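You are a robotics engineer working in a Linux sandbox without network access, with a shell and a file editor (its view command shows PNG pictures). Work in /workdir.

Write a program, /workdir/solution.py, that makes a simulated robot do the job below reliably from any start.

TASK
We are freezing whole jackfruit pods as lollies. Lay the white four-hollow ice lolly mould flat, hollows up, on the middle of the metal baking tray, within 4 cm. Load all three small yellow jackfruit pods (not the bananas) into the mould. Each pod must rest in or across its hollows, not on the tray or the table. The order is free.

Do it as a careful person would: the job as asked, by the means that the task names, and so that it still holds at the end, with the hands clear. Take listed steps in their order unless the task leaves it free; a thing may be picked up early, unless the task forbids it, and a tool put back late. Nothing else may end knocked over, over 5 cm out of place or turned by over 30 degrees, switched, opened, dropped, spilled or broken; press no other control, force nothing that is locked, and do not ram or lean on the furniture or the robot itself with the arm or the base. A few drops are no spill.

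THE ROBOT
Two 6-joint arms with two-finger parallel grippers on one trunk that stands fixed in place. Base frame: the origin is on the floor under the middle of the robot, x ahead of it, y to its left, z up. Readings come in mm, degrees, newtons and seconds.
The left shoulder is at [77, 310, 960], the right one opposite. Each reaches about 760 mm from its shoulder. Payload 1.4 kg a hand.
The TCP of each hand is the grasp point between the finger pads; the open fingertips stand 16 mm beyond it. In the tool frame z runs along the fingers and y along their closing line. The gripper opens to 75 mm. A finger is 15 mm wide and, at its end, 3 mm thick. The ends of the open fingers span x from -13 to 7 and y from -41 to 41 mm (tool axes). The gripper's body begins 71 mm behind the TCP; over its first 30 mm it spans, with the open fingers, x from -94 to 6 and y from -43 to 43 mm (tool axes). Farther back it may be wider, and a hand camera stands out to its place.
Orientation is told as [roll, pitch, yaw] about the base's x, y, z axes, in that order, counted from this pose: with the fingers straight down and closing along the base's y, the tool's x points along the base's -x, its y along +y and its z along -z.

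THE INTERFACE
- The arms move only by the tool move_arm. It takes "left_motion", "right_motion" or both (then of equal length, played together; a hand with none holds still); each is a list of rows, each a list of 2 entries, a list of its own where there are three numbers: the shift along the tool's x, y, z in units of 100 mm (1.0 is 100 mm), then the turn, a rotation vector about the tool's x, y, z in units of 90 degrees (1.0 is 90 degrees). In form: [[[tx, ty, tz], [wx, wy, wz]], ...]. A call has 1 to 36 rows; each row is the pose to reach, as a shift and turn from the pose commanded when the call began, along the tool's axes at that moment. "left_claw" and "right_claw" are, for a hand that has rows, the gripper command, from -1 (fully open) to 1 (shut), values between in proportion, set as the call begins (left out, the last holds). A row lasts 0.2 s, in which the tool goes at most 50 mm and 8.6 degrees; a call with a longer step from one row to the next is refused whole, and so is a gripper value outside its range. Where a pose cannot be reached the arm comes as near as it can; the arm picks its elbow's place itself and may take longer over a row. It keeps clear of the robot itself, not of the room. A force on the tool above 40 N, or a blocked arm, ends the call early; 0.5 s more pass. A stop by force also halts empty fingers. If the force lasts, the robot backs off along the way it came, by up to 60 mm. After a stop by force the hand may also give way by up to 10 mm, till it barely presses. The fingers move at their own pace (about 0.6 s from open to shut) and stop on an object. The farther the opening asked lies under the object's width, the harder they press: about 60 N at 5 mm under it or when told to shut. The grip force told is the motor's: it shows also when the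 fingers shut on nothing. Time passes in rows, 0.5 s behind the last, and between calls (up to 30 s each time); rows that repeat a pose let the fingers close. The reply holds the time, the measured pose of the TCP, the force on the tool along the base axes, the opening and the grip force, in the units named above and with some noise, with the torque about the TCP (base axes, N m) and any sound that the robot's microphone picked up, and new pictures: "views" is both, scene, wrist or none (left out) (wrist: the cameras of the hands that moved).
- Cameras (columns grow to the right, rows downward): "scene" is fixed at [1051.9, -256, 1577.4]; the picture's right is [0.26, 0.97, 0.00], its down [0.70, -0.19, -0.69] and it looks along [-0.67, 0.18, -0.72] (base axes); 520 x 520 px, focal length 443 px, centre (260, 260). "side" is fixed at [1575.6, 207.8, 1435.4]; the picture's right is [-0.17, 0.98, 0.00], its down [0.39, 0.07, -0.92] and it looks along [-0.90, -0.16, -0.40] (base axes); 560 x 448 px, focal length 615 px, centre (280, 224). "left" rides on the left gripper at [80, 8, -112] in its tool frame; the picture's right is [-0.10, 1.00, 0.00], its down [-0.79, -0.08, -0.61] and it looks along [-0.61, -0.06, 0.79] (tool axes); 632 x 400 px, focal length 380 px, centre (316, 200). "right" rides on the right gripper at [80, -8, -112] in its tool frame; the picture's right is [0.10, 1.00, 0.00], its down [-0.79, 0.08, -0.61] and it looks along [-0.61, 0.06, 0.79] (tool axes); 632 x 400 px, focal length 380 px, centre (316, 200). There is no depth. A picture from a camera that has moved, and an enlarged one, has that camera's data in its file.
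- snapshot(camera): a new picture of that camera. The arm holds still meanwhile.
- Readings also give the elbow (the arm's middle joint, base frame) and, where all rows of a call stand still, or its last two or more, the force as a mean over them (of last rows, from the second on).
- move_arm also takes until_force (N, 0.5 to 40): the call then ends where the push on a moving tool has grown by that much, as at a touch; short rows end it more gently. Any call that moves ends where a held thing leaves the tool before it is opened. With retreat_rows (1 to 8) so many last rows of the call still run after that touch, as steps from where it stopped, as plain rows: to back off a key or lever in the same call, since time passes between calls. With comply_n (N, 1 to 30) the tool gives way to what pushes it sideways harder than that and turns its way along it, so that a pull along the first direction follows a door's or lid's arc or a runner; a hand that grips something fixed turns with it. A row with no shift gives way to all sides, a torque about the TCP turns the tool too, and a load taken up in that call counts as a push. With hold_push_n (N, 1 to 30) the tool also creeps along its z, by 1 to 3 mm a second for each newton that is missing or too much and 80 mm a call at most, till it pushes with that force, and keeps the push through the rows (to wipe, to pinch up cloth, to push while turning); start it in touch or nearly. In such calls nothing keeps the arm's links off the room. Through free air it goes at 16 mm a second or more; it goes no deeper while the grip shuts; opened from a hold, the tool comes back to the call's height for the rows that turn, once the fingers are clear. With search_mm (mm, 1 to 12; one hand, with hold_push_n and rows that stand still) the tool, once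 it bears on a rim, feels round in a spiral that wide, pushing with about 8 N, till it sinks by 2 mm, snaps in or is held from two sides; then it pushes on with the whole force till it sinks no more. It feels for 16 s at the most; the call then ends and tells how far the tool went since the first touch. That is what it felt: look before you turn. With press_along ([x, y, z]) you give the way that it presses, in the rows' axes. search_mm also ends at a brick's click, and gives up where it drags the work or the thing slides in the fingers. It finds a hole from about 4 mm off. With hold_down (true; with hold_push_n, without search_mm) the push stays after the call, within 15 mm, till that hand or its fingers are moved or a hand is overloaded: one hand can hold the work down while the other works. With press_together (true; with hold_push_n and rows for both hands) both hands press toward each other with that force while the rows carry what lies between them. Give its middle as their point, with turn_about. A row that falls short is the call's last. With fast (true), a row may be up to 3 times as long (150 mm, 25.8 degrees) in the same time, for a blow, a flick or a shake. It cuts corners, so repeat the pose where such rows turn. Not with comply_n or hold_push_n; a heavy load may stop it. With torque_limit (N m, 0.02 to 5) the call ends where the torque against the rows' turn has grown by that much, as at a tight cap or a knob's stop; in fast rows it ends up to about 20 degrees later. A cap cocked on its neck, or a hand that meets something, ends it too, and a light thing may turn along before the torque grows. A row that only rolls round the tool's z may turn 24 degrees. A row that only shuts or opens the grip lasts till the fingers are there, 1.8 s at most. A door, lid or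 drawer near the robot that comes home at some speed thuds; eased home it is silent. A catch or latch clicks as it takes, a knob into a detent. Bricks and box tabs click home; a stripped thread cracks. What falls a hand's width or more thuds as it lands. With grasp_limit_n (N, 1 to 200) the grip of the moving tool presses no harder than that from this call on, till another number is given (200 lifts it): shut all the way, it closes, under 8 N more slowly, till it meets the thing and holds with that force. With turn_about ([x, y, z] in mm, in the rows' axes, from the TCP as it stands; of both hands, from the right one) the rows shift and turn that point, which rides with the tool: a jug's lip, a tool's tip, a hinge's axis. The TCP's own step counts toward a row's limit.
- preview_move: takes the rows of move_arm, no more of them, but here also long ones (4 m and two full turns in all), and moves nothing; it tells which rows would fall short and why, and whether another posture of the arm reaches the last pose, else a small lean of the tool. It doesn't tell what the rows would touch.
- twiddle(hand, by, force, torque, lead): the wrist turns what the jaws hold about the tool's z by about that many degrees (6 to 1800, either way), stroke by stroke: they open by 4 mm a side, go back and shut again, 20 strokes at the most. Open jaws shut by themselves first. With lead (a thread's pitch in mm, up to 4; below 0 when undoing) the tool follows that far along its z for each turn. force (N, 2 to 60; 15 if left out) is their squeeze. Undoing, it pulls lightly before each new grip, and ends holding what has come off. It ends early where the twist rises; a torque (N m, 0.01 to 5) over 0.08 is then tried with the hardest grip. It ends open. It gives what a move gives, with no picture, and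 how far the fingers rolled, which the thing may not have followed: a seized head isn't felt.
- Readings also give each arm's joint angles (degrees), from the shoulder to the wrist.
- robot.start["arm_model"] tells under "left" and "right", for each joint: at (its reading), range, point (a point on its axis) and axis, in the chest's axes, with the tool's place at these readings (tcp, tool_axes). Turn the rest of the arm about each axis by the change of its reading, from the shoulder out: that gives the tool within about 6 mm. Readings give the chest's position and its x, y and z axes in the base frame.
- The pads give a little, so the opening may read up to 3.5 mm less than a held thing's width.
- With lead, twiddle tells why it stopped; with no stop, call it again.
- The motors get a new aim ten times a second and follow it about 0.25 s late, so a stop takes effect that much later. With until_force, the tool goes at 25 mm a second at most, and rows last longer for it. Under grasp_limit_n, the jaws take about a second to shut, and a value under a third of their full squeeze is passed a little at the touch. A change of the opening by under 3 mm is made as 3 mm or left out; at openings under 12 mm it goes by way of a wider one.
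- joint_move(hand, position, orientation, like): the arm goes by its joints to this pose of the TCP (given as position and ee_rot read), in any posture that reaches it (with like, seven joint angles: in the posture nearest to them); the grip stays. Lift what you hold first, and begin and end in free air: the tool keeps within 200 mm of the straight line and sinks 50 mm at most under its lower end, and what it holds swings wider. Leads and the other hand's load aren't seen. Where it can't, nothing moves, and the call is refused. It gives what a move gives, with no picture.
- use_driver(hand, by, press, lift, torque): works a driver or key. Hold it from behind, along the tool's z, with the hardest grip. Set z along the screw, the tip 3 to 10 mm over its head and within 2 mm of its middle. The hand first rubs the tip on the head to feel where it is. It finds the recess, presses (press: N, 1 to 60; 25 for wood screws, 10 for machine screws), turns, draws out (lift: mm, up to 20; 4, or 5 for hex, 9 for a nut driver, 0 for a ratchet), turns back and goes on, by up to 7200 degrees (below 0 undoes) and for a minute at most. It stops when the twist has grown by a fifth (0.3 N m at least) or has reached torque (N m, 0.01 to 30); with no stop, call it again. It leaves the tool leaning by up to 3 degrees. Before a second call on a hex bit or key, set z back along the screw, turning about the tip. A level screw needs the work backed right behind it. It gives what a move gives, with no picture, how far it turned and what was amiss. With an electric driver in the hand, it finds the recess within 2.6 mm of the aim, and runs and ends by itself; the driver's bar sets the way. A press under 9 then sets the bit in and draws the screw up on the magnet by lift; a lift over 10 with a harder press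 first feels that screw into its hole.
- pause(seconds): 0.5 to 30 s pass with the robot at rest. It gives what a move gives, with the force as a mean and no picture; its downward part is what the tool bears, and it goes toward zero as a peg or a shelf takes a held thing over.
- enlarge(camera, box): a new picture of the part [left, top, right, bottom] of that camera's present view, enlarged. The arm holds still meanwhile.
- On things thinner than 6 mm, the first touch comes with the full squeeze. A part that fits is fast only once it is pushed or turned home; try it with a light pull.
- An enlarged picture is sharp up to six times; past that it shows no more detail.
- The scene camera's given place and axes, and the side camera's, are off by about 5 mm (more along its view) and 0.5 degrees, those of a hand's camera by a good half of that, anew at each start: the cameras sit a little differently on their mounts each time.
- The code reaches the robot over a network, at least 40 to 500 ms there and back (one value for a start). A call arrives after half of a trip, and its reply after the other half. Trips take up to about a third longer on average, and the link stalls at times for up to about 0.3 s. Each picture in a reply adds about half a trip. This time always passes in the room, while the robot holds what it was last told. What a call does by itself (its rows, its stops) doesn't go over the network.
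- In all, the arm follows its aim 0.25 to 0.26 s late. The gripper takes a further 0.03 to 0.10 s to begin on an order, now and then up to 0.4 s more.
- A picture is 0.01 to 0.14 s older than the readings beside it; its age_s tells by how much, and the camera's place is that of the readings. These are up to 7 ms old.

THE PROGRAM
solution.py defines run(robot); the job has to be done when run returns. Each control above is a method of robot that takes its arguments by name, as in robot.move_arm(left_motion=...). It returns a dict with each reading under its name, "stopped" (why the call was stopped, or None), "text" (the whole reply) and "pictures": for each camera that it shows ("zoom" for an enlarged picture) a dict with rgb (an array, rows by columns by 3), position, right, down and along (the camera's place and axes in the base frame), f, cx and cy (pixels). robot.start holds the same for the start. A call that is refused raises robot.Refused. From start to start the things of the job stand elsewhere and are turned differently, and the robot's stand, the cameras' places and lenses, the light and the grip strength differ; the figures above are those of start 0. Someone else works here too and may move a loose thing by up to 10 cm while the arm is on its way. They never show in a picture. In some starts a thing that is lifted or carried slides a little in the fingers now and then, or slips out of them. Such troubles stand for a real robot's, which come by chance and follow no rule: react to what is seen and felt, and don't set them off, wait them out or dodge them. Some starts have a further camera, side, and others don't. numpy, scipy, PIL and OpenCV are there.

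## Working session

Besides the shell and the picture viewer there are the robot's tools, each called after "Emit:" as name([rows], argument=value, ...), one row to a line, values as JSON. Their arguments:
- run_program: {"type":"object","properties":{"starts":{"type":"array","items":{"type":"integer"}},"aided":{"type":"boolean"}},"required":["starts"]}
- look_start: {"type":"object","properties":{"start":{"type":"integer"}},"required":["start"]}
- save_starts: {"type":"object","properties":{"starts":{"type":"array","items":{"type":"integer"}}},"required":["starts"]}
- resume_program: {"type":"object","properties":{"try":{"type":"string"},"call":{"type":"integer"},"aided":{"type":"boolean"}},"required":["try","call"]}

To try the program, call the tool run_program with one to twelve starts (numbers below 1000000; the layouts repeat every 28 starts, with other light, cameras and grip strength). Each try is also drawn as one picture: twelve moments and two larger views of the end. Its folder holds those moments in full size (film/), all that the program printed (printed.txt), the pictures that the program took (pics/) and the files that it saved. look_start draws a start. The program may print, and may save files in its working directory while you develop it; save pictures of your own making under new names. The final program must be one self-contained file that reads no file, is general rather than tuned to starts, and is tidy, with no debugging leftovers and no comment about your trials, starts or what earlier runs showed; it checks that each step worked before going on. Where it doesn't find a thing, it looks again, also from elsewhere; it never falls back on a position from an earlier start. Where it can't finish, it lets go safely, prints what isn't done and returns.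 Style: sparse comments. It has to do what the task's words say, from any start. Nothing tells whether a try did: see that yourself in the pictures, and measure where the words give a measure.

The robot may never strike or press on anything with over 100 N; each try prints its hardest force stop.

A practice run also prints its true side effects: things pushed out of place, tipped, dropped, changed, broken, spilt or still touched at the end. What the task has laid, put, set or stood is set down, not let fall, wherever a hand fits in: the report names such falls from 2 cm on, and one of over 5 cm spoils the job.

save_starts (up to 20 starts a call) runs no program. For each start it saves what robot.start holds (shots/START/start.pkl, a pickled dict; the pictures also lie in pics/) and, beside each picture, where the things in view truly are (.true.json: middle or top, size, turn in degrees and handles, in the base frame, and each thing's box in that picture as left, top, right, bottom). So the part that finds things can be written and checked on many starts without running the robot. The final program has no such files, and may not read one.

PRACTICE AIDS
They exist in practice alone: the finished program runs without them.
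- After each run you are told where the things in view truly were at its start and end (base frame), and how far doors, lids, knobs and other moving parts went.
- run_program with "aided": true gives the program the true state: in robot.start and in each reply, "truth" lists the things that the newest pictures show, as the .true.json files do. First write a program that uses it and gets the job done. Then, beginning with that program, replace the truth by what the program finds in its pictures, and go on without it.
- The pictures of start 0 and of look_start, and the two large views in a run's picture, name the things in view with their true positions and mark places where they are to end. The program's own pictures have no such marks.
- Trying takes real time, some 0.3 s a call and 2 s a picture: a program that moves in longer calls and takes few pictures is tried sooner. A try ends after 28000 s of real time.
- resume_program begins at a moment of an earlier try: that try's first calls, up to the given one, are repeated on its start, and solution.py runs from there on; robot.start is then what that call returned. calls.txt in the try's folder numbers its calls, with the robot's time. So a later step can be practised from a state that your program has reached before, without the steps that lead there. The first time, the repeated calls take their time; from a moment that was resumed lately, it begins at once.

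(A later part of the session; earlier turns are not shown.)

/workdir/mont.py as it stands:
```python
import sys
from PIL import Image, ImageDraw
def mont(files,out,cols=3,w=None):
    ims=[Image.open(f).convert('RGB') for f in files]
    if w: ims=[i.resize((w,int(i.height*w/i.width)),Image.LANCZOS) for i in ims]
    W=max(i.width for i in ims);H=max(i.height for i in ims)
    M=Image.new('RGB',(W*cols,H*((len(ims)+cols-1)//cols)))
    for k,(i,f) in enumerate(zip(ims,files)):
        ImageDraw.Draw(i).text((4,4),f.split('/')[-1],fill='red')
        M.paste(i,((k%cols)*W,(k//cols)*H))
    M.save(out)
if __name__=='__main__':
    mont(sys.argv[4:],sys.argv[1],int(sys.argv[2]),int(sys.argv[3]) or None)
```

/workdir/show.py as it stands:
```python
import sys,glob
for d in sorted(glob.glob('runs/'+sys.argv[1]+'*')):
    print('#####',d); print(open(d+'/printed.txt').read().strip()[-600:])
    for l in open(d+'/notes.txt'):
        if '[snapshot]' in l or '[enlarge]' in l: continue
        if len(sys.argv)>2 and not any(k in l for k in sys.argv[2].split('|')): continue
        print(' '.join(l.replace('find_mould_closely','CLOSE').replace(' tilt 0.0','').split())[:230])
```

View /workdir/runs/008_start6/film.png

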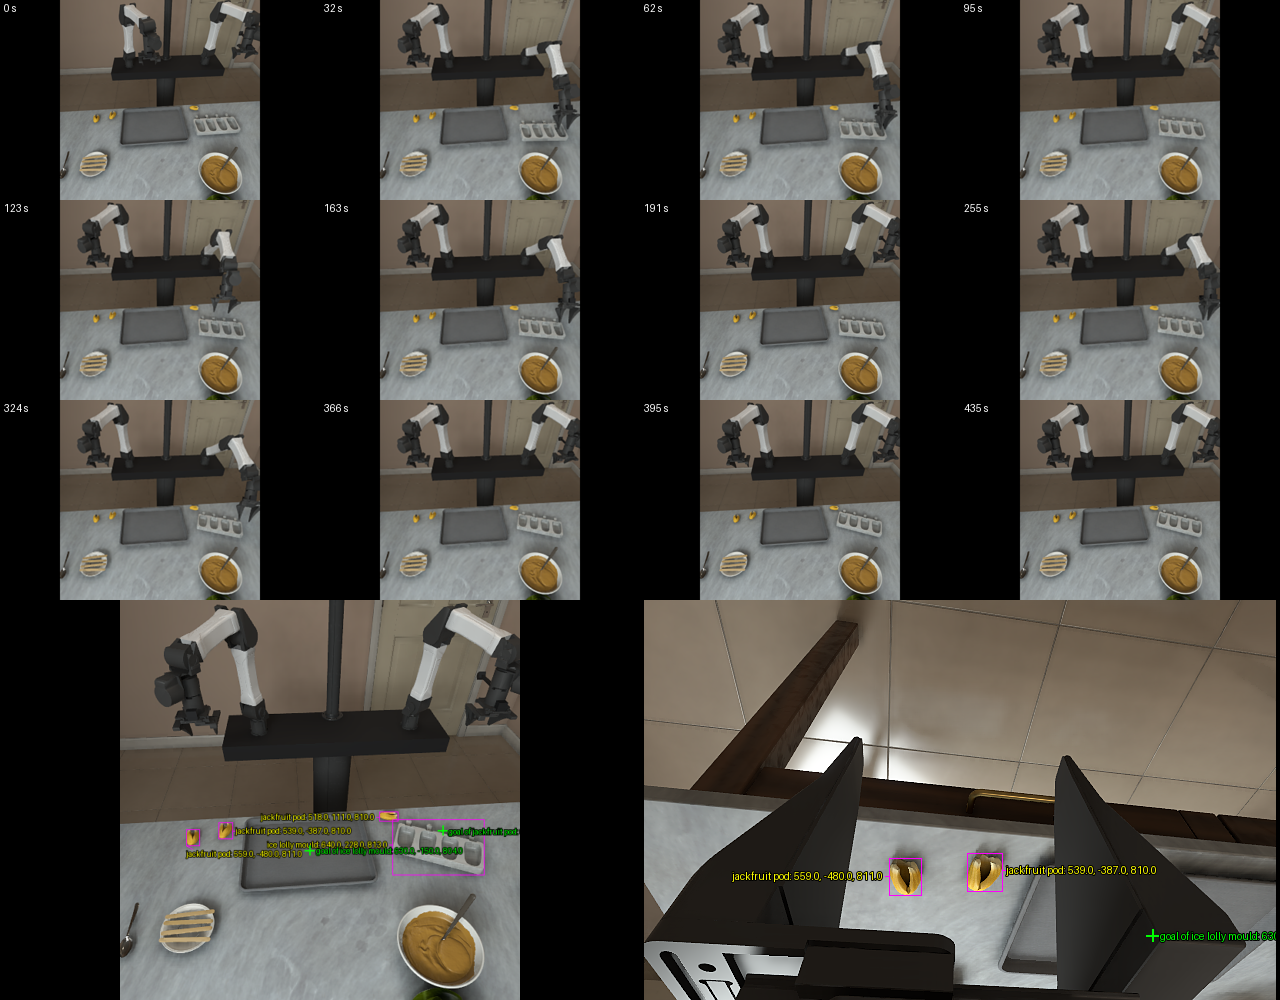

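```bash
cd /workdir; ls runs/008_start6/pics | head -40; python3 show.py 008_start6 'CLOSE|closely|RAISED|next_step|grip' | sed -n 12,90p
```

```text
000_left.json
000_left.png
000_right.json
000_right.png
000_scene.json
000_scene.png
000_side.json
000_side.png
003_scene.json
003_scene.png
004_zoom.json
004_zoom.png
005_zoom.json
005_zoom.png
008_left.json
008_left.png
010_left.json
010_left.png
014_scene.json
014_scene.png
015_zoom.json
015_zoom.png
016_zoom.json
016_zoom.png
019_left.json
019_left.png
022_left.json
022_left.png
027_left.json
027_left.png
032_scene.json
032_scene.png
033_zoom.json
033_zoom.png
034_zoom.json
034_zoom.png
037_left.json
037_left.png
039_left.json
039_left.png
Starting afresh: the mould is not where it was
Not done: the mould does not lie on the middle of the tray; only 0 of 3 pods are in the mould
15 next_step g left cost 97 grasp [646.5 307. 825.1] yaw -0.2 tilt 51.0 release [602.4 -36.5 829.1] yaw -0.5 tilt 51.0 False
19 CLOSE [660.9 201.7 815. ] yaw 5.2 tilt 2.0 agree 0.57 seen 0.93 0.5s
25 CLOSE [720.9 219.7 822.4] yaw -2.6 tilt 2.5 agree 0.85 seen 0.83 0.5s
26 lay_mould RAISED Setback('the mould is not where it was')
41 next_step g left cost 97 grasp [699.6 329.6 825.1] yaw -3.8 tilt 51.0 release [602.3 -36.6 829.1] yaw -0.5 tilt 51.0 False
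45 CLOSE [714.9 220.1 823.5] yaw -2.1 tilt 2.3 agree 0.87 seen 1.00 0.1s
52 CLOSE [719.7 217.4 827.1] yaw -3.8 tilt 0.9 agree 0.81 seen 0.62 0.0s
60 CLOSE [815.6 180.2 822.8] yaw 64.1 tilt 2.2 agree 0.52 seen 0.93 0.6s
61 lay_mould RAISED Setback("the mould is not in the hand's view")
77 next_step g left cost 132 grasp [699.5 329.6 825.1] yaw -3.8 tilt 51.0 release [602.4 -28.6 829.1] yaw -0.5 tilt 51.0 False
81 CLOSE [716.5 219.4 826.5] yaw -3.7 tilt 0.5 agree 0.86 seen 1.00 0.0s
87 CLOSE [719.3 217.5 826.4] yaw -4.0 tilt 0.3 agree 0.80 seen 0.61 0.0s
94 CLOSE [721.7 215.2 826.5] yaw -3.6 tilt 0.1 agree 0.68 seen 0.55 0.6s
96 grip left 7.5
101 CLOSE [781.5 223.9 860. ] yaw 48.9 tilt 2.4 agree 0.55 seen 0.88 0.5s
102 lay_mould RAISED Setback("the mould is not in the hand's view")
124 next_step g left cost 162 grasp [697.4 329.4 825.1] yaw -8.3 tilt 51.0 release [602.4 -28.6 829.1] yaw -0.5 tilt 51.0 False
128 CLOSE [705.3 217.5 826.7] yaw -8.2 tilt 0.4 agree 0.87 seen 1.00 0.0s
134 CLOSE [707.2 215.1 826. ] yaw -8.6 tilt 0.2 agree 0.82 seen 0.59 0.6s
142 CLOSE [710.7 213.8 825.5] yaw -7.8 agree 0.66 seen 0.54 0.5s
144 grip left 7.5
149 CLOSE [821.6 190.4 849.5] yaw -135.7 tilt 3.8 agree 0.56 seen 0.97 0.5s
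150 lay_mould RAISED Setback('the mould is not where it was')
173 next_step g left cost 192 grasp [694.8 327.8 825.1] yaw -11.9 tilt 51.0 release [602.3 -28.6 829.1] yaw -0.4 tilt 51.0 False
177 CLOSE [695.2 215.5 826.1] yaw -11.9 tilt 0.2 agree 0.87 seen 0.97 0.0s
183 CLOSE [697.4 212.5 825.8] yaw -12.2 tilt 0.2 agree 0.81 seen 0.61 0.0s
191 CLOSE [835.2 90.9 821.9] yaw 50.7 tilt 1.7 agree 0.47 seen 0.93 0.5s
192 lay_mould RAISED Setback("the mould is not in the hand's view")
208 next_step g left cost 269 grasp [694.5 327.8 825.1] yaw -11.8 tilt 51.0 release [594.6 -36.4 829.1] yaw -0.6 tilt 51.0 False
212 CLOSE [695.5 215.3 826.3] yaw -11.7 tilt 0.2 agree 0.86 seen 0.97 0.0s
218 CLOSE [697.7 213.3 826.7] yaw -12.1 tilt 0.2 agree 0.84 seen 0.61 0.0s
225 CLOSE [805.6 83.9 821.8] yaw 45.8 tilt 1.9 agree 0.54 seen 0.82 0.5s
226 lay_mould RAISED Setback("the mould is not in the hand's view")
242 next_step g left cost 252 grasp [694.2 327.8 825.1] yaw -11.7 tilt 51.0 release [602.5 -28.5 829.1] yaw -0.6 tilt 51.0 False
246 CLOSE [695.2 215.6 825.8] yaw -11.6 tilt 0.3 agree 0.87 seen 0.97 0.0s
252 CLOSE [697.3 213.3 826.4] yaw -12.0 tilt 0.2 agree 0.81 seen 0.61 0.0s
259 CLOSE [814.7 87.2 819.8] yaw 47.9 tilt 2.5 agree 0.49 seen 0.88 0.5s
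260 lay_mould RAISED Setback("the mould is not in the hand's view")
276 next_step g left cost 282 grasp [693.5 327.9 825.1] yaw -11.6 tilt 51.0 release [602.5 -28.5 829.1] yaw -0.5 tilt 51.0 False
280 CLOSE [694.4 216.5 825.8] yaw -11.5 tilt 0.2 agree 0.85 seen 0.98 0.0s
286 CLOSE [697.2 213. 826.1] yaw -11.8 tilt 0.2 agree 0.82 seen 0.62 0.1s
295 CLOSE [800.3 79.2 821. ] yaw 45.1 tilt 2.9 agree 0.53 seen 0.73 0.5s
296 lay_mould RAISED Setback("the mould is not in the hand's view")
312 next_step g left cost 359 grasp [693.3 328. 825.1] yaw -11.5 tilt 51.0 release [594.3 -36.5 829.1] yaw -0.5 tilt 51.0 False
316 CLOSE [694.7 215.5 826.2] yaw -11.4 tilt 0.1 agree 0.86 seen 0.97 0.0s
322 CLOSE [697.3 213.9 826. ] yaw -11.7 tilt 0.2 agree 0.82 seen 0.62 0.0s
329 CLOSE [834.6 97.2 821.6] yaw 51.7 tilt 1.8 agree 0.50 seen 0.97 0.5s
330 lay_mould RAISED Setback("the mould is not in the hand's view")
346 next_step g left cost 389 grasp [693.1 328. 825.1] yaw -11.4 tilt 51.0 release [594.3 -36.5 829.1] yaw -0.5 tilt 51.0 False
350 CLOSE [694.6 216.2 825.8] yaw -11.2 tilt 0.2 agree 0.87 seen 0.97 0.0s
356 CLOSE [696.9 212.9 826.2] yaw -11.7 tilt 0.3 agree 0.83 seen 0.62 0.0s
364 CLOSE [833.5 100.9 821.1] yaw 53.0 tilt 1.5 agree 0.54 seen 0.96 0.5s
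365 lay_mould RAISED Setback("the mould is not in the hand's view")
381 next_step g left cost 372 grasp [692.9 328. 825.1] yaw -11.4 tilt 51.0 release [602.5 -28.4 829.1] yaw -0.5 tilt 51.0 False
385 CLOSE [694.5 216. 825.9] yaw -11.1 tilt 0.2 agree 0.88 seen 0.98 0.0s
391 CLOSE [696.4 212.9 826.4] yaw -11.6 tilt 0.2 agree 0.83 seen 0.61 0.0s
398 CLOSE [696.6 211.6 826. ] yaw 168.7 tilt 0.3 agree 0.62 seen 0.49 0.5s
399 lay_mould RAISED Setback('the mould is not where it was')
415 next_step g left cost 449 grasp [692.7 328. 825.1] yaw -11.3 tilt 51.0 release [594.4 -36.5 829.1] yaw -0.5 tilt 51.0 False
419 CLOSE [694.3 216. 826. ] yaw -11.2 tilt 0.2 agree 0.86 seen 0.96 0.0s
425 CLOSE [696.7 213.4 826.3] yaw -11.6 tilt 0.2 agree 0.82 seen 0.62 0.0s
433 CLOSE [700.4 212.9 826. ] yaw -10.6 tilt 0.1 agree 0.66 seen 0.53 0.5s
435 grip left 7.5
441 CLOSE [828.1 175.4 857.4] yaw -136.1 tilt 3.0 agree 0.55 seen 1.00 0.5s
442 lay_mould RAISED Setback("the mould is not in the hand's view")
464 next_step g left cost 449 grasp [690. 327.8 825.1] yaw -15.6 tilt 51.0 release [594.3 -36.5 829.1] yaw -0.5 tilt 51.0 False
468 CLOSE [682.7 215.6 825.5] yaw -15.4 tilt 0.3 agree 0.86 seen 0.97 0.0s
474 CLOSE [685.3 213.3 826.3] yaw -15.9 tilt 0.2 agree 0.81 seen 0.62 0.0s
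483 CLOSE [809.5 90. 820.4] yaw 46.8 tilt 1.9 agree 0.44 seen 0.97 0.4s
484 lay_mould RAISED Setback("the mould is not in the hand's view")
500 next_step g left cost 479 grasp [690. 327.8 825.1] yaw -15.6 tilt 51.0 release [594.4 -36.4 829.1] yaw -0.5 tilt 51.0 False
504 CLOSE [682.2 216.6 826.5] yaw -15.3 tilt 0.2 agree 0.85 seen 0.97 0.0s
510 CLOSE [684.4 214.2 826.5] yaw -15.8 tilt 0.2 agree 0.81 seen 0.62 0.0s
518 CLOSE [688.1 212. 826. ] yaw -14.4 tilt 0.2 agree 0.65 seen 0.50 0.5s
520 grip left 7.5
525 CLOSE [755.3 130.5 852.8] yaw 45.7 tilt 2.9 agree 0.59 seen 0.77 0.5s
526 lay_mould RAISED Setback('the mould is not where it was')
```

```bash
cd /workdir; cd runs/008_start6/pics; ls | grep left.png | head -12; cd /workdir; python3 mont.py m.png 3 632 runs/008_start6/pics/{008,010,019,022,027}_left.png $(ls runs/008_start6/pics/*_left.png | sed -n 9,12p)
```

```text
000_left.png
008_left.png
010_left.png
019_left.png
022_left.png
027_left.png
037_left.png
039_left.png
043_left.png
048_left.png
061_left.png
063_left.png
```

View /workdir/m.png

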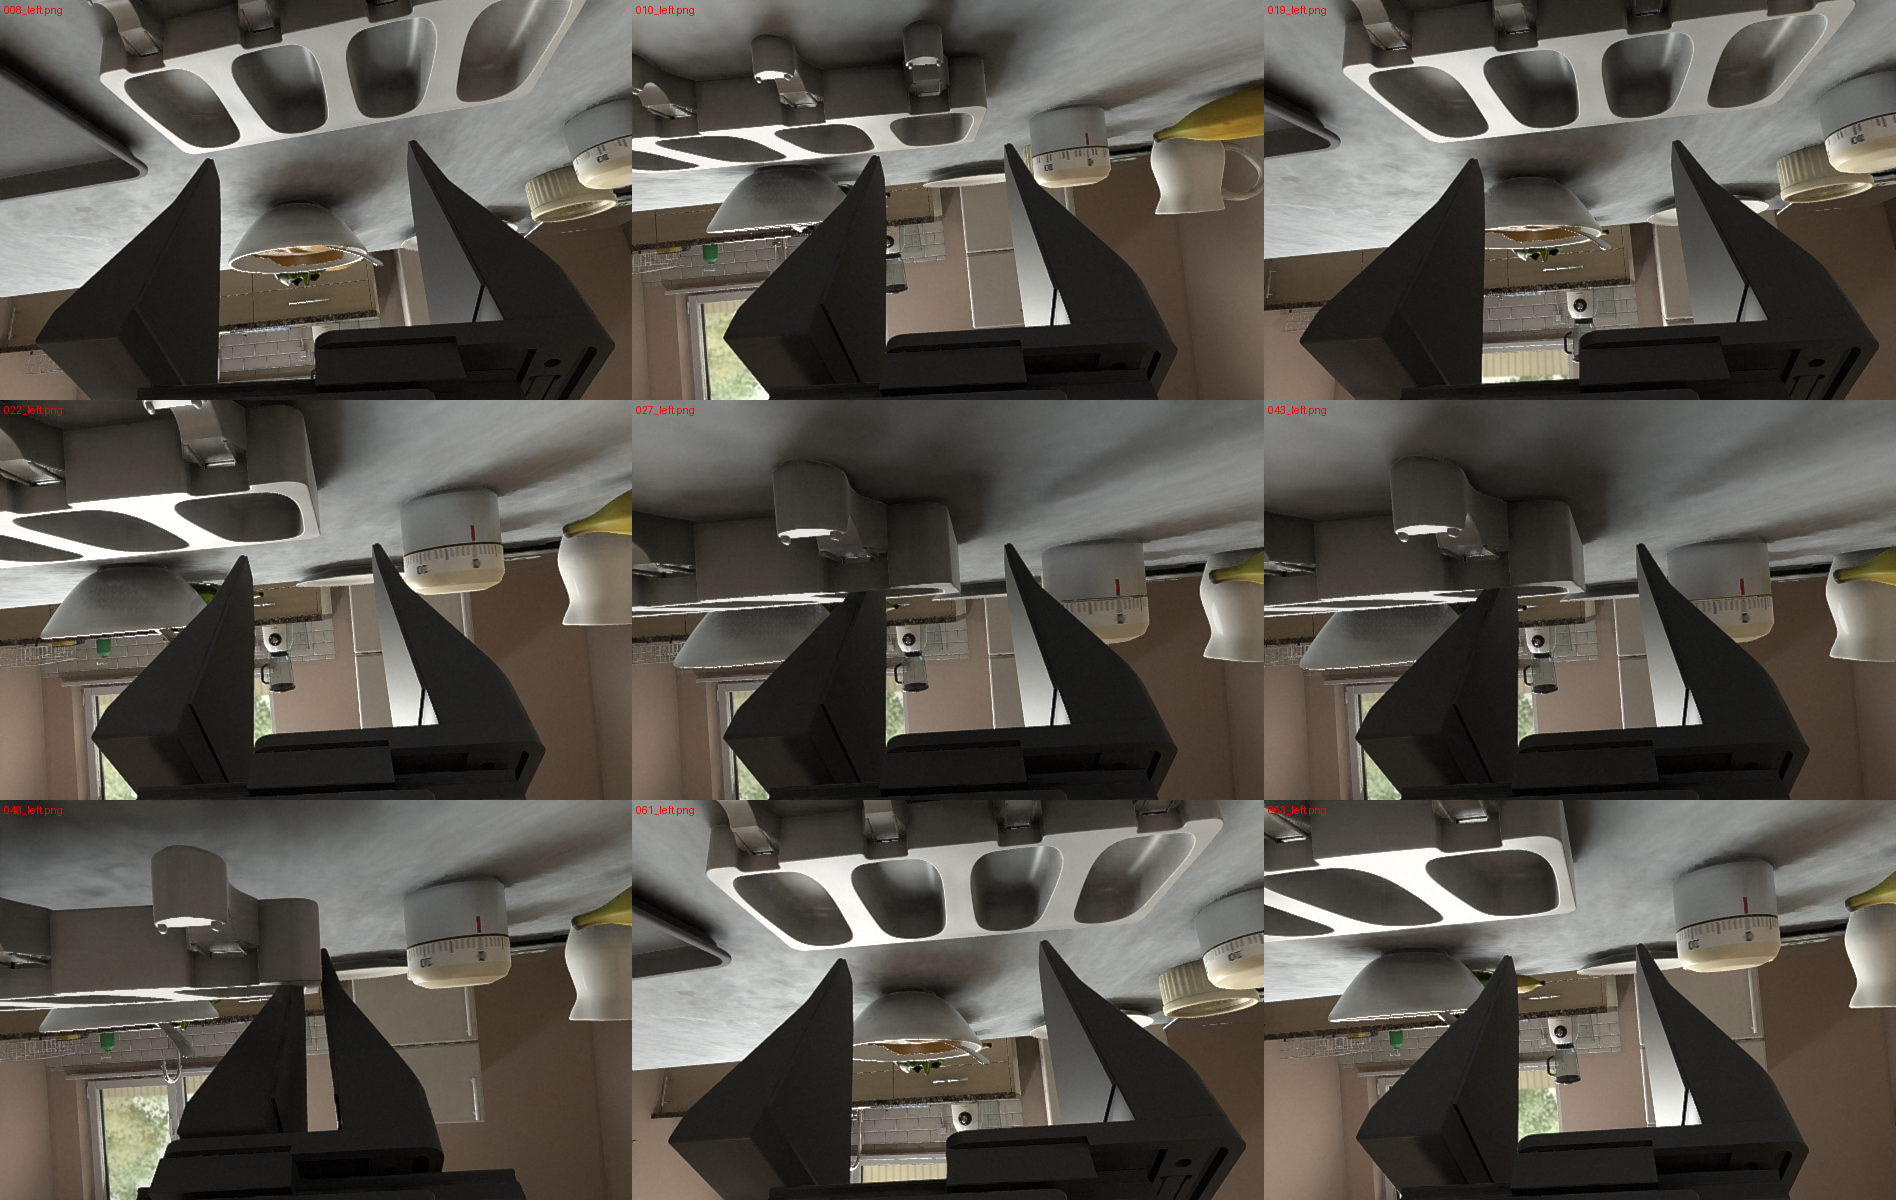

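```bash
cd /workdir; python3 show.py 008_start11 'survey|next_step|RAISED|SHORT|grip|open |find_pods|learn' | cut -c1-200 | head -150
```

```text
##### runs/008_start11
Starting afresh: the left hand did not get to its place
Starting afresh: the right hand lost what it held
Not done: only 1 of 3 pods are in the mould
2 go left [270. 450. 980.] yaw -0.0 miss [-1.2 1.6 14.6] open 75.0 lag -3.6
4 go right [ 270. -450. 980.] yaw -0.0 miss [-2.1 -0.6 10.9] open 75.0 lag 0.1
12 find_pods [433.9 283.9 810.5] yaw 83.6; [ 459.5 -194.3 810.5] yaw 161.6; [ 478.9 -280.1 810.5] yaw 178.8 0.1s
13 find_pods 0.0s
14 survey ===== off 331.6 loose 3 loaded []
15 next_step g left cost 25 grasp [563.4 366.1 827.3] yaw -0.4 tilt 24.0 release [524.7 36.7 831.3] yaw -0.0 tilt 24.0 False
17 go left [534.6 366.3 894.3] yaw -0.4 tilt 18.0 miss [-0.8 1. 14.9] open 75.0 lag -3.9
20 learn left [ 3.5 0.1 -0.4 0.7]
21 find_pods 0.0s
24 go left [551.4 350.6 859.2] yaw -0.4 tilt 18.1 miss [-0.3 0.1 3.1] open 48.1 lag -7.1
27 learn left [ 3.7 0.2 -0.4 1.2]
28 go left [551.2 350.5 859. ] yaw -0.3 tilt 18.1 miss [-0.1 0.2 3.5] open 48.1 lag -7.1
31 go left [551.2 350.5 827. ] yaw -0.3 tilt 18.1 miss [-1.4 0.3 -0.4] open 48.1 lag -6.6
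35 grip left 18.2
38 go left [550. 351. 860.3] yaw -0.1 tilt 18.3 miss [1.7 1.2 4.4] open 18.2 lag 10.7
41 go left [551.7 352.2 860.7] yaw -0.0 tilt 18.3 miss [-0. -0. 4.] open 18.2 lag 10.7
43 go left [538.4 242. 860.7] yaw 0.0 tilt 18.5 miss [-3.9 1. 0.7] open 18.2 lag 10.4
45 go left [525.1 131.7 860.7] yaw 0.1 tilt 18.4 miss [-3.1 0.9 9.2] open 18.2 lag 1.6
47 go left [511.8 21.5 860.7] yaw 0.1 tilt 18.3 miss [-2.9 1.5 10.7] open 18.2 lag 0.0
54 go left [503.9 -3.2 860.1] yaw 0.4 tilt 18.2 miss [-1.8 1.6 10.1] open 18.2 lag 0.7
60 go left [504.2 -3.4 829.8] yaw 0.4 tilt 18.2 miss [-2.4 0.9 2.6] open 18.2 lag -7.2
62 open left 32.2 32.2
64 go left [510.8 -6.3 885. ] yaw 0.6 tilt 19.7 miss [-1.5 1.3 15.4] open 32.2 lag -4.8
67 go left [270. 450. 980.] yaw -0.0 miss [ 0.5 -1.7 6.3] open 74.8 lag -0.4
82 find_pods [433.9 284.2 810.5] yaw 82.9; [ 459.4 -194.3 810.5] yaw 161.5; [ 479.1 -280.1 810.5] yaw 178.4 0.1s
83 find_pods 0.0s
84 find_pods 0.0s
85 survey ===== off 44.6 loose 3 loaded []
86 next_step g left cost 24 grasp [524.9 96. 827.1] yaw -0.8 tilt 15.0 release [515.5 52.1 831.1] yaw 0.3 tilt 15.0 False
88 go left [493. 35.6 894.3] yaw -0.8 tilt 18.0 miss [ 0. 0.5 10.2] open 74.8 lag -4.5
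91 find_pods 0.0s
93 go left [504.3 59.5 863.8] yaw -0.3 tilt 14.9 miss [ 0.6 -1.3 13.4] open 47.6 lag -7.7
97 go left [511. 55.3 863.3] yaw 0.3 tilt 14.9 miss [-1.5 -0.2 9.5] open 47.6 lag -3.6
100 go left [511. 55.3 831.3] yaw 0.3 tilt 14.9 miss [ 1.2 -1.4 14.3] open 47.6 lag -27.6 SHORT
101 lay_mould RAISED Setback('the left hand did not get to its place')
103 go left [512.2 53.9 885. ] yaw -0.1 tilt 15.8 miss [-0.5 0.6 5.6] open 47.6 lag 0.4
105 go left [270. 450. 980.] yaw -0.0 miss [-0.4 -0.2 2. ] open 74.8 lag 4.2
113 find_pods [434. 284. 810.5] yaw 83.1; [ 459.5 -194.3 810.5] yaw 161.5; [ 479. -280. 810.5] yaw 177.5 0.1s
114 find_pods 0.0s
115 survey ===== off 54.1 loose 3 loaded []
116 next_step g left cost 33 grasp [558.5 49.7 831.3] yaw 1.7 tilt 24.0 release [536. 98.4 831.3] yaw 0.3 tilt 24.0 False
118 go left [518.4 -12.3 886.4] yaw 1.7 tilt 30.0 miss [ 0.9 -0.6 11. ] open 74.8 lag -5.3
121 find_pods 0.0s
123 go left [536.8 5.9 864.5] yaw 2.0 tilt 26.9 miss [-0.5 -2.5 11.1] open 47.8 lag -5.2
127 go left [539.1 8.6 865. ] yaw 2.1 tilt 27.1 miss [-1. 0.5 10. ] open 47.8 lag -4.5
130 go left [539.1 8.6 833. ] yaw 2.1 tilt 27.1 miss [-0.8 -0.2 -0.4] open 47.8 lag -6.9
134 grip left 18.2
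136 go left [539.3 8.7 859.5] yaw 2.1 tilt 27.1 miss [-4.3 3. -0.3] open 18.2 lag 6.7
139 go left [534.9 11.6 861. ] yaw 2.1 tilt 27.2 miss [ 0. 0. -1.8] open 18.2 lag 6.7
142 go left [514.3 54.9 861. ] yaw 0.3 tilt 27.2 miss [ 0. 0.3 -2.1] open 18.2 lag 13.2
151 go left [514. 48.8 860.9] yaw 0.3 tilt 27.1 miss [ 0.4 6.4 -2. ] open 18.2 lag 13.2
156 go left [514. 48.8 830.4] yaw 0.3 tilt 27.1 miss [-0.9 1.8 2.5] open 18.2 lag -5.8
158 open left 32.2 32.2
160 go left [513.4 49.9 885. ] yaw 0.6 tilt 26.9 miss [-0.9 1.3 -2. ] open 32.2 lag 8.9
163 go left [270. 450. 980.] yaw -0.0 miss [-1.6 -1. 8.4] open 75.0 lag 0.5
178 find_pods [433.9 283.9 810.5] yaw 83.6; [ 459.5 -194.3 810.5] yaw 161.4; [ 479.1 -280.1 810.5] yaw 178.2 0.1s
179 find_pods 0.0s
180 find_pods 0.0s
181 survey ===== off 40.3 loose 3 loaded []
182 next_step g right cost 33 grasp [534.5 -35.2 827.3] yaw 0.1 tilt 24.0 release [514.1 -69.7 831.3] yaw 0.3 tilt 24.0 False
184 go right [492.6 25.6 885. ] yaw 0.1 tilt 30.0 miss [ 0. -0.4 15.2] open 75.0 lag -4.2
187 learn right [-2.4 -1.5 1.1 -0.9]
188 find_pods 0.0s
191 go right [519.3 -61.9 863.6] yaw -0.0 tilt 20.9 miss [ 0.7 -0.3 5.3] open 48.1 lag -7.6
194 learn right [-2.7 -1.6 1.1 -0.5]
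195 go right [520.9 -62.4 863. ] yaw 0.0 tilt 20.9 miss [-0.9 0.3 6.7] open 48.1 lag -7.6
198 go right [520.9 -62.4 831. ] yaw 0.0 tilt 20.9 miss [-1.2 0.2 0. ] open 48.1 lag -6.8
202 grip right 18.4
204 go right [519.9 -61.9 860.3] yaw 0.3 tilt 21.0 miss [-5.1 -2.6 -2.4] open 18.4 lag 12.9
207 go right [514.7 -64.5 860.3] yaw 0.4 tilt 21.3 miss [ 0.1 0.1 -2.4] open 18.4 lag 12.9
209 go right [498.1 -96.5 860.3] yaw 0.4 tilt 21.3 miss [-3.4 -1.8 2.5] open 18.4 lag 9.9
216 go right [518.7 -57.9 860.6] yaw 0.1 tilt 21.2 miss [-1.1 -3.9 14.9] open 18.4 lag -2.1
221 go right [518.8 -58.4 830.5] yaw 0.1 tilt 21.3 miss [-0.6 -1.6 1.2] open 18.4 lag -3.3
223 open right 32.4 32.2
225 go right [519.3 -60.3 885. ] yaw 0.0 tilt 21.2 miss [-0.4 -0.7 7.4] open 32.2 lag 5.4
228 go right [ 270. -450. 980.] yaw -0.0 miss [0.9 2.7 5.7] open 75.0 lag 0.3
243 find_pods [433.9 284. 810.5] yaw 83.5; [ 459.5 -194.4 810.5] yaw 162.2; [ 479.1 -280.1 810.5] yaw 178.4 0.1s
244 find_pods 0.0s
245 find_pods 0.0s
246 survey ===== off 39.2 loose 3 loaded []
247 next_step g right cost 37 grasp [533.1 -36.2 827.2] yaw -0.2 tilt 27.0 release [513.3 -69.8 831.2] yaw 0.3 tilt 27.0 False
249 go right [492.1 24.7 885. ] yaw -0.2 tilt 30.0 miss [ 1.2 -0.3 13.1] open 75.0 lag -7.0
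252 learn right [-2.5 -1.7 1.1 -1.2]
253 find_pods 0.0s
255 go right [519.1 -62.5 863.6] yaw -0.2 tilt 20.9 miss [ 1.1 -0.4 9.4] open 47.8 lag -3.4
258 learn right [-2.8 -1.7 1. -1. ]
259 go right [520.1 -62.8 863.1] yaw -0.2 tilt 20.9 miss [ 0. -0. 10.5] open 47.8 lag -3.4
262 go right [520.1 -62.8 831.1] yaw -0.2 tilt 20.9 miss [-1.6 0.4 -0.3] open 47.8 lag -5.9
266 grip right 18.2
269 go right [518.7 -62.9 861.1] yaw 0.0 tilt 20.9 miss [0.8 1. 0.9] open 18.2 lag 12.8
272 go right [519.4 -61.9 860.8] yaw 0.1 tilt 21.2 miss [ 0. -0. 1.2] open 18.2 lag 12.8
274 go right [497.7 -95.9 860.8] yaw 0.4 tilt 21.2 miss [-4.2 -0.5 2.4] open 18.2 lag 10.0
281 go right [517.7 -55.3 861.2] yaw 0.3 tilt 21.4 miss [-0.7 -3. 14. ] open 18.2 lag -1.2
286 go right [517.4 -57.4 830.5] yaw 0.1 tilt 21.2 miss [-0.6 0.2 1. ] open 18.2 lag -3.2
288 open right 32.2 32.2
290 go right [518.4 -56.7 885. ] yaw 0.1 tilt 21.2 miss [ 0. -1. 5.5] open 32.2 lag 7.1
293 go right [ 270. -450. 980.] yaw -0.0 miss [0.2 1.7 7.5] open 74.8 lag -0.3
308 find_pods [434. 284.2 810.5] yaw 83.2; [ 459.5 -194.3 810.5] yaw 161.6; [ 478.9 -280.1 810.5] yaw 178.0 0.1s
309 find_pods 0.0s
310 find_pods 0.0s
311 survey ===== off 42.0 loose 3 loaded []
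312 next_step g right cost 37 grasp [531.8 -32.2 827.2] yaw -0.1 tilt 27.0 release [513.3 -69.8 831.2] yaw 0.3 tilt 27.0 False
314 go right [485.3 28.7 885. ] yaw -0.1 tilt 36.0 miss [-0.6 -1.9 11. ] open 74.8 lag -4.9
317 learn right [-2.5 -1.7 0.9 -1.2]
318 find_pods 0.0s
320 go right [518.2 -58.6 863.3] yaw -0.1 tilt 21.0 miss [ 0.4 0.2 10.4] open 48.1 lag -4.3
323 learn right [-2.7 -1.6 0.9 -0.9]
324 go right [519. -58.8 863. ] yaw 0.0 tilt 20.9 miss [-0.4 0.4 11.3] open 48.1 lag -4.3
327 go right [519. -58.8 831. ] yaw 0.0 tilt 20.9 miss [0.8 0.9 1.7] open 48.1 lag -7.6
331 grip right 18.4
334 go right [518.5 -58.6 860.6] yaw 0.1 tilt 21.0 miss [ 0.1 -0.6 -1.9] open 18.4 lag 11.9
337 go right [518.6 -59.2 860.7] yaw 0.2 tilt 21.2 miss [ 0. 0. -2.] open 18.4 lag 11.9
339 go right [499.3 -96.6 860.7] yaw 0.4 tilt 21.2 miss [-1.7 -1.6 1.5] open 18.4 lag 10.0
346 go right [518.8 -57.3 860.6] yaw 0.1 tilt 21.4 miss [-0.3 -2.7 13.2] open 18.4 lag -1.5
351 go right [518.3 -58.3 830.1] yaw 0.2 tilt 21.3 miss [ 0.1 -0.8 1.7] open 18.4 lag -4.4
353 open right 32.4 32.2
355 go right [520.6 -57.7 885. ] yaw 0.2 tilt 21.8 miss [-1.4 -1.3 -1.9] open 32.2 lag 13.5
358 go right [ 270. -450. 980.] yaw -0.0 miss [ 1.3 2.3 11.3] open 75.0 lag 2.2
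373 find_pods [433.9 284.1 810.5] yaw 83.5; [ 459.6 -194.4 810.5] yaw 161.6; [ 479.2 -280.1 810.5] yaw 177.3 0.1s
374 find_pods 0.0s
375 find_pods 0.0s
376 survey ===== off 41.4 loose 3 loaded []
377 next_step g right cost 37 grasp [533.4 -33.8 827.2] yaw -0.3 tilt 27.0 release [513.4 -69.8 831.2] yaw 0.3 tilt 27.0 False
379 go right [487. 27.2 885. ] yaw -0.3 tilt 36.0 miss [-0.8 -2.3 10.1] open 75.0 lag -4.0
382 learn right [-2.5 -1.7 0.8 -1.2]
383 find_pods 0.0s
385 go right [519.8 -60.1 863.4] yaw -0.2 tilt 21.0 miss [-0.8 -1.2 11.3] open 47.6 lag -5.2
388 learn right [-2.8 -1.7 0.9 -0.8]
389 go right [520.7 -60.1 863. ] yaw -0.1 tilt 20.9 miss [-1.7 -1.2 12.4] open 47.6 lag -5.2
392 go right [520.7 -60.1 831. ] yaw -0.1 tilt 20.9 miss [-1.1 1. -0.7] open 47.6 lag -5.5
396 grip right 17.9
399 go right [519.9 -59.8 861.1] yaw 0.3 tilt 20.6 miss [0.3 0.4 0. ] open 18.2 lag 12.4
402 go right [520.2 -59.4 861.1] yaw 0.4 tilt 20.9 miss [0. 0. 0.] open 18.2 lag 12.4
404 go right [499.2 -95.8 861.1] yaw 0.7 tilt 20.9 miss [-5.2 -1.9 1.4] open 18.2 lag 10.4
411 go right [518.2 -57. 861. ] yaw 0.5 tilt 20.8 miss [ 0. -1.2 13.8] open 18.2 lag -1.5
417 go right [517.6 -57.6 829.4] yaw 0.6 tilt 20.6 miss [ 0.7 -1. 1.4] open 18.2 lag -6.2
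419 open right 31.9 32.2
421 go right [521.8 -56.1 885. ] yaw 0.4 tilt 21.6 miss [-2. -1. 1.5] open 32.2 lag 10.6
424 go right [ 270. -450. 980.] yaw -0.0 miss [ 0.9 2. 12.4] open 75.0 lag -1.7
439 find_pods [433.9 284. 810.5] yaw 84.2; [ 459.5 -194.3 810.5] yaw 162.0; [ 479.2 -280.1 810.5] yaw 177.6 0.1s
440 find_pods 0.0s
441 find_pods 0.0s
442 survey ===== off 41.2 loose 3 loaded []
443 next_step g right cost 37 grasp [532.4 -33.3 827.2] yaw -0.0 tilt 27.0 release [513.4 -69.8 831.2] yaw 0.3 tilt 27.0 False
445 go right [491.3 27.5 885. ] yaw -0.0 tilt 30.0 miss [ 0.8 -1.3 13.7] open 75.0 lag -7.5
448 learn right [-2.5 -1.7 0.9 -1.3]
```

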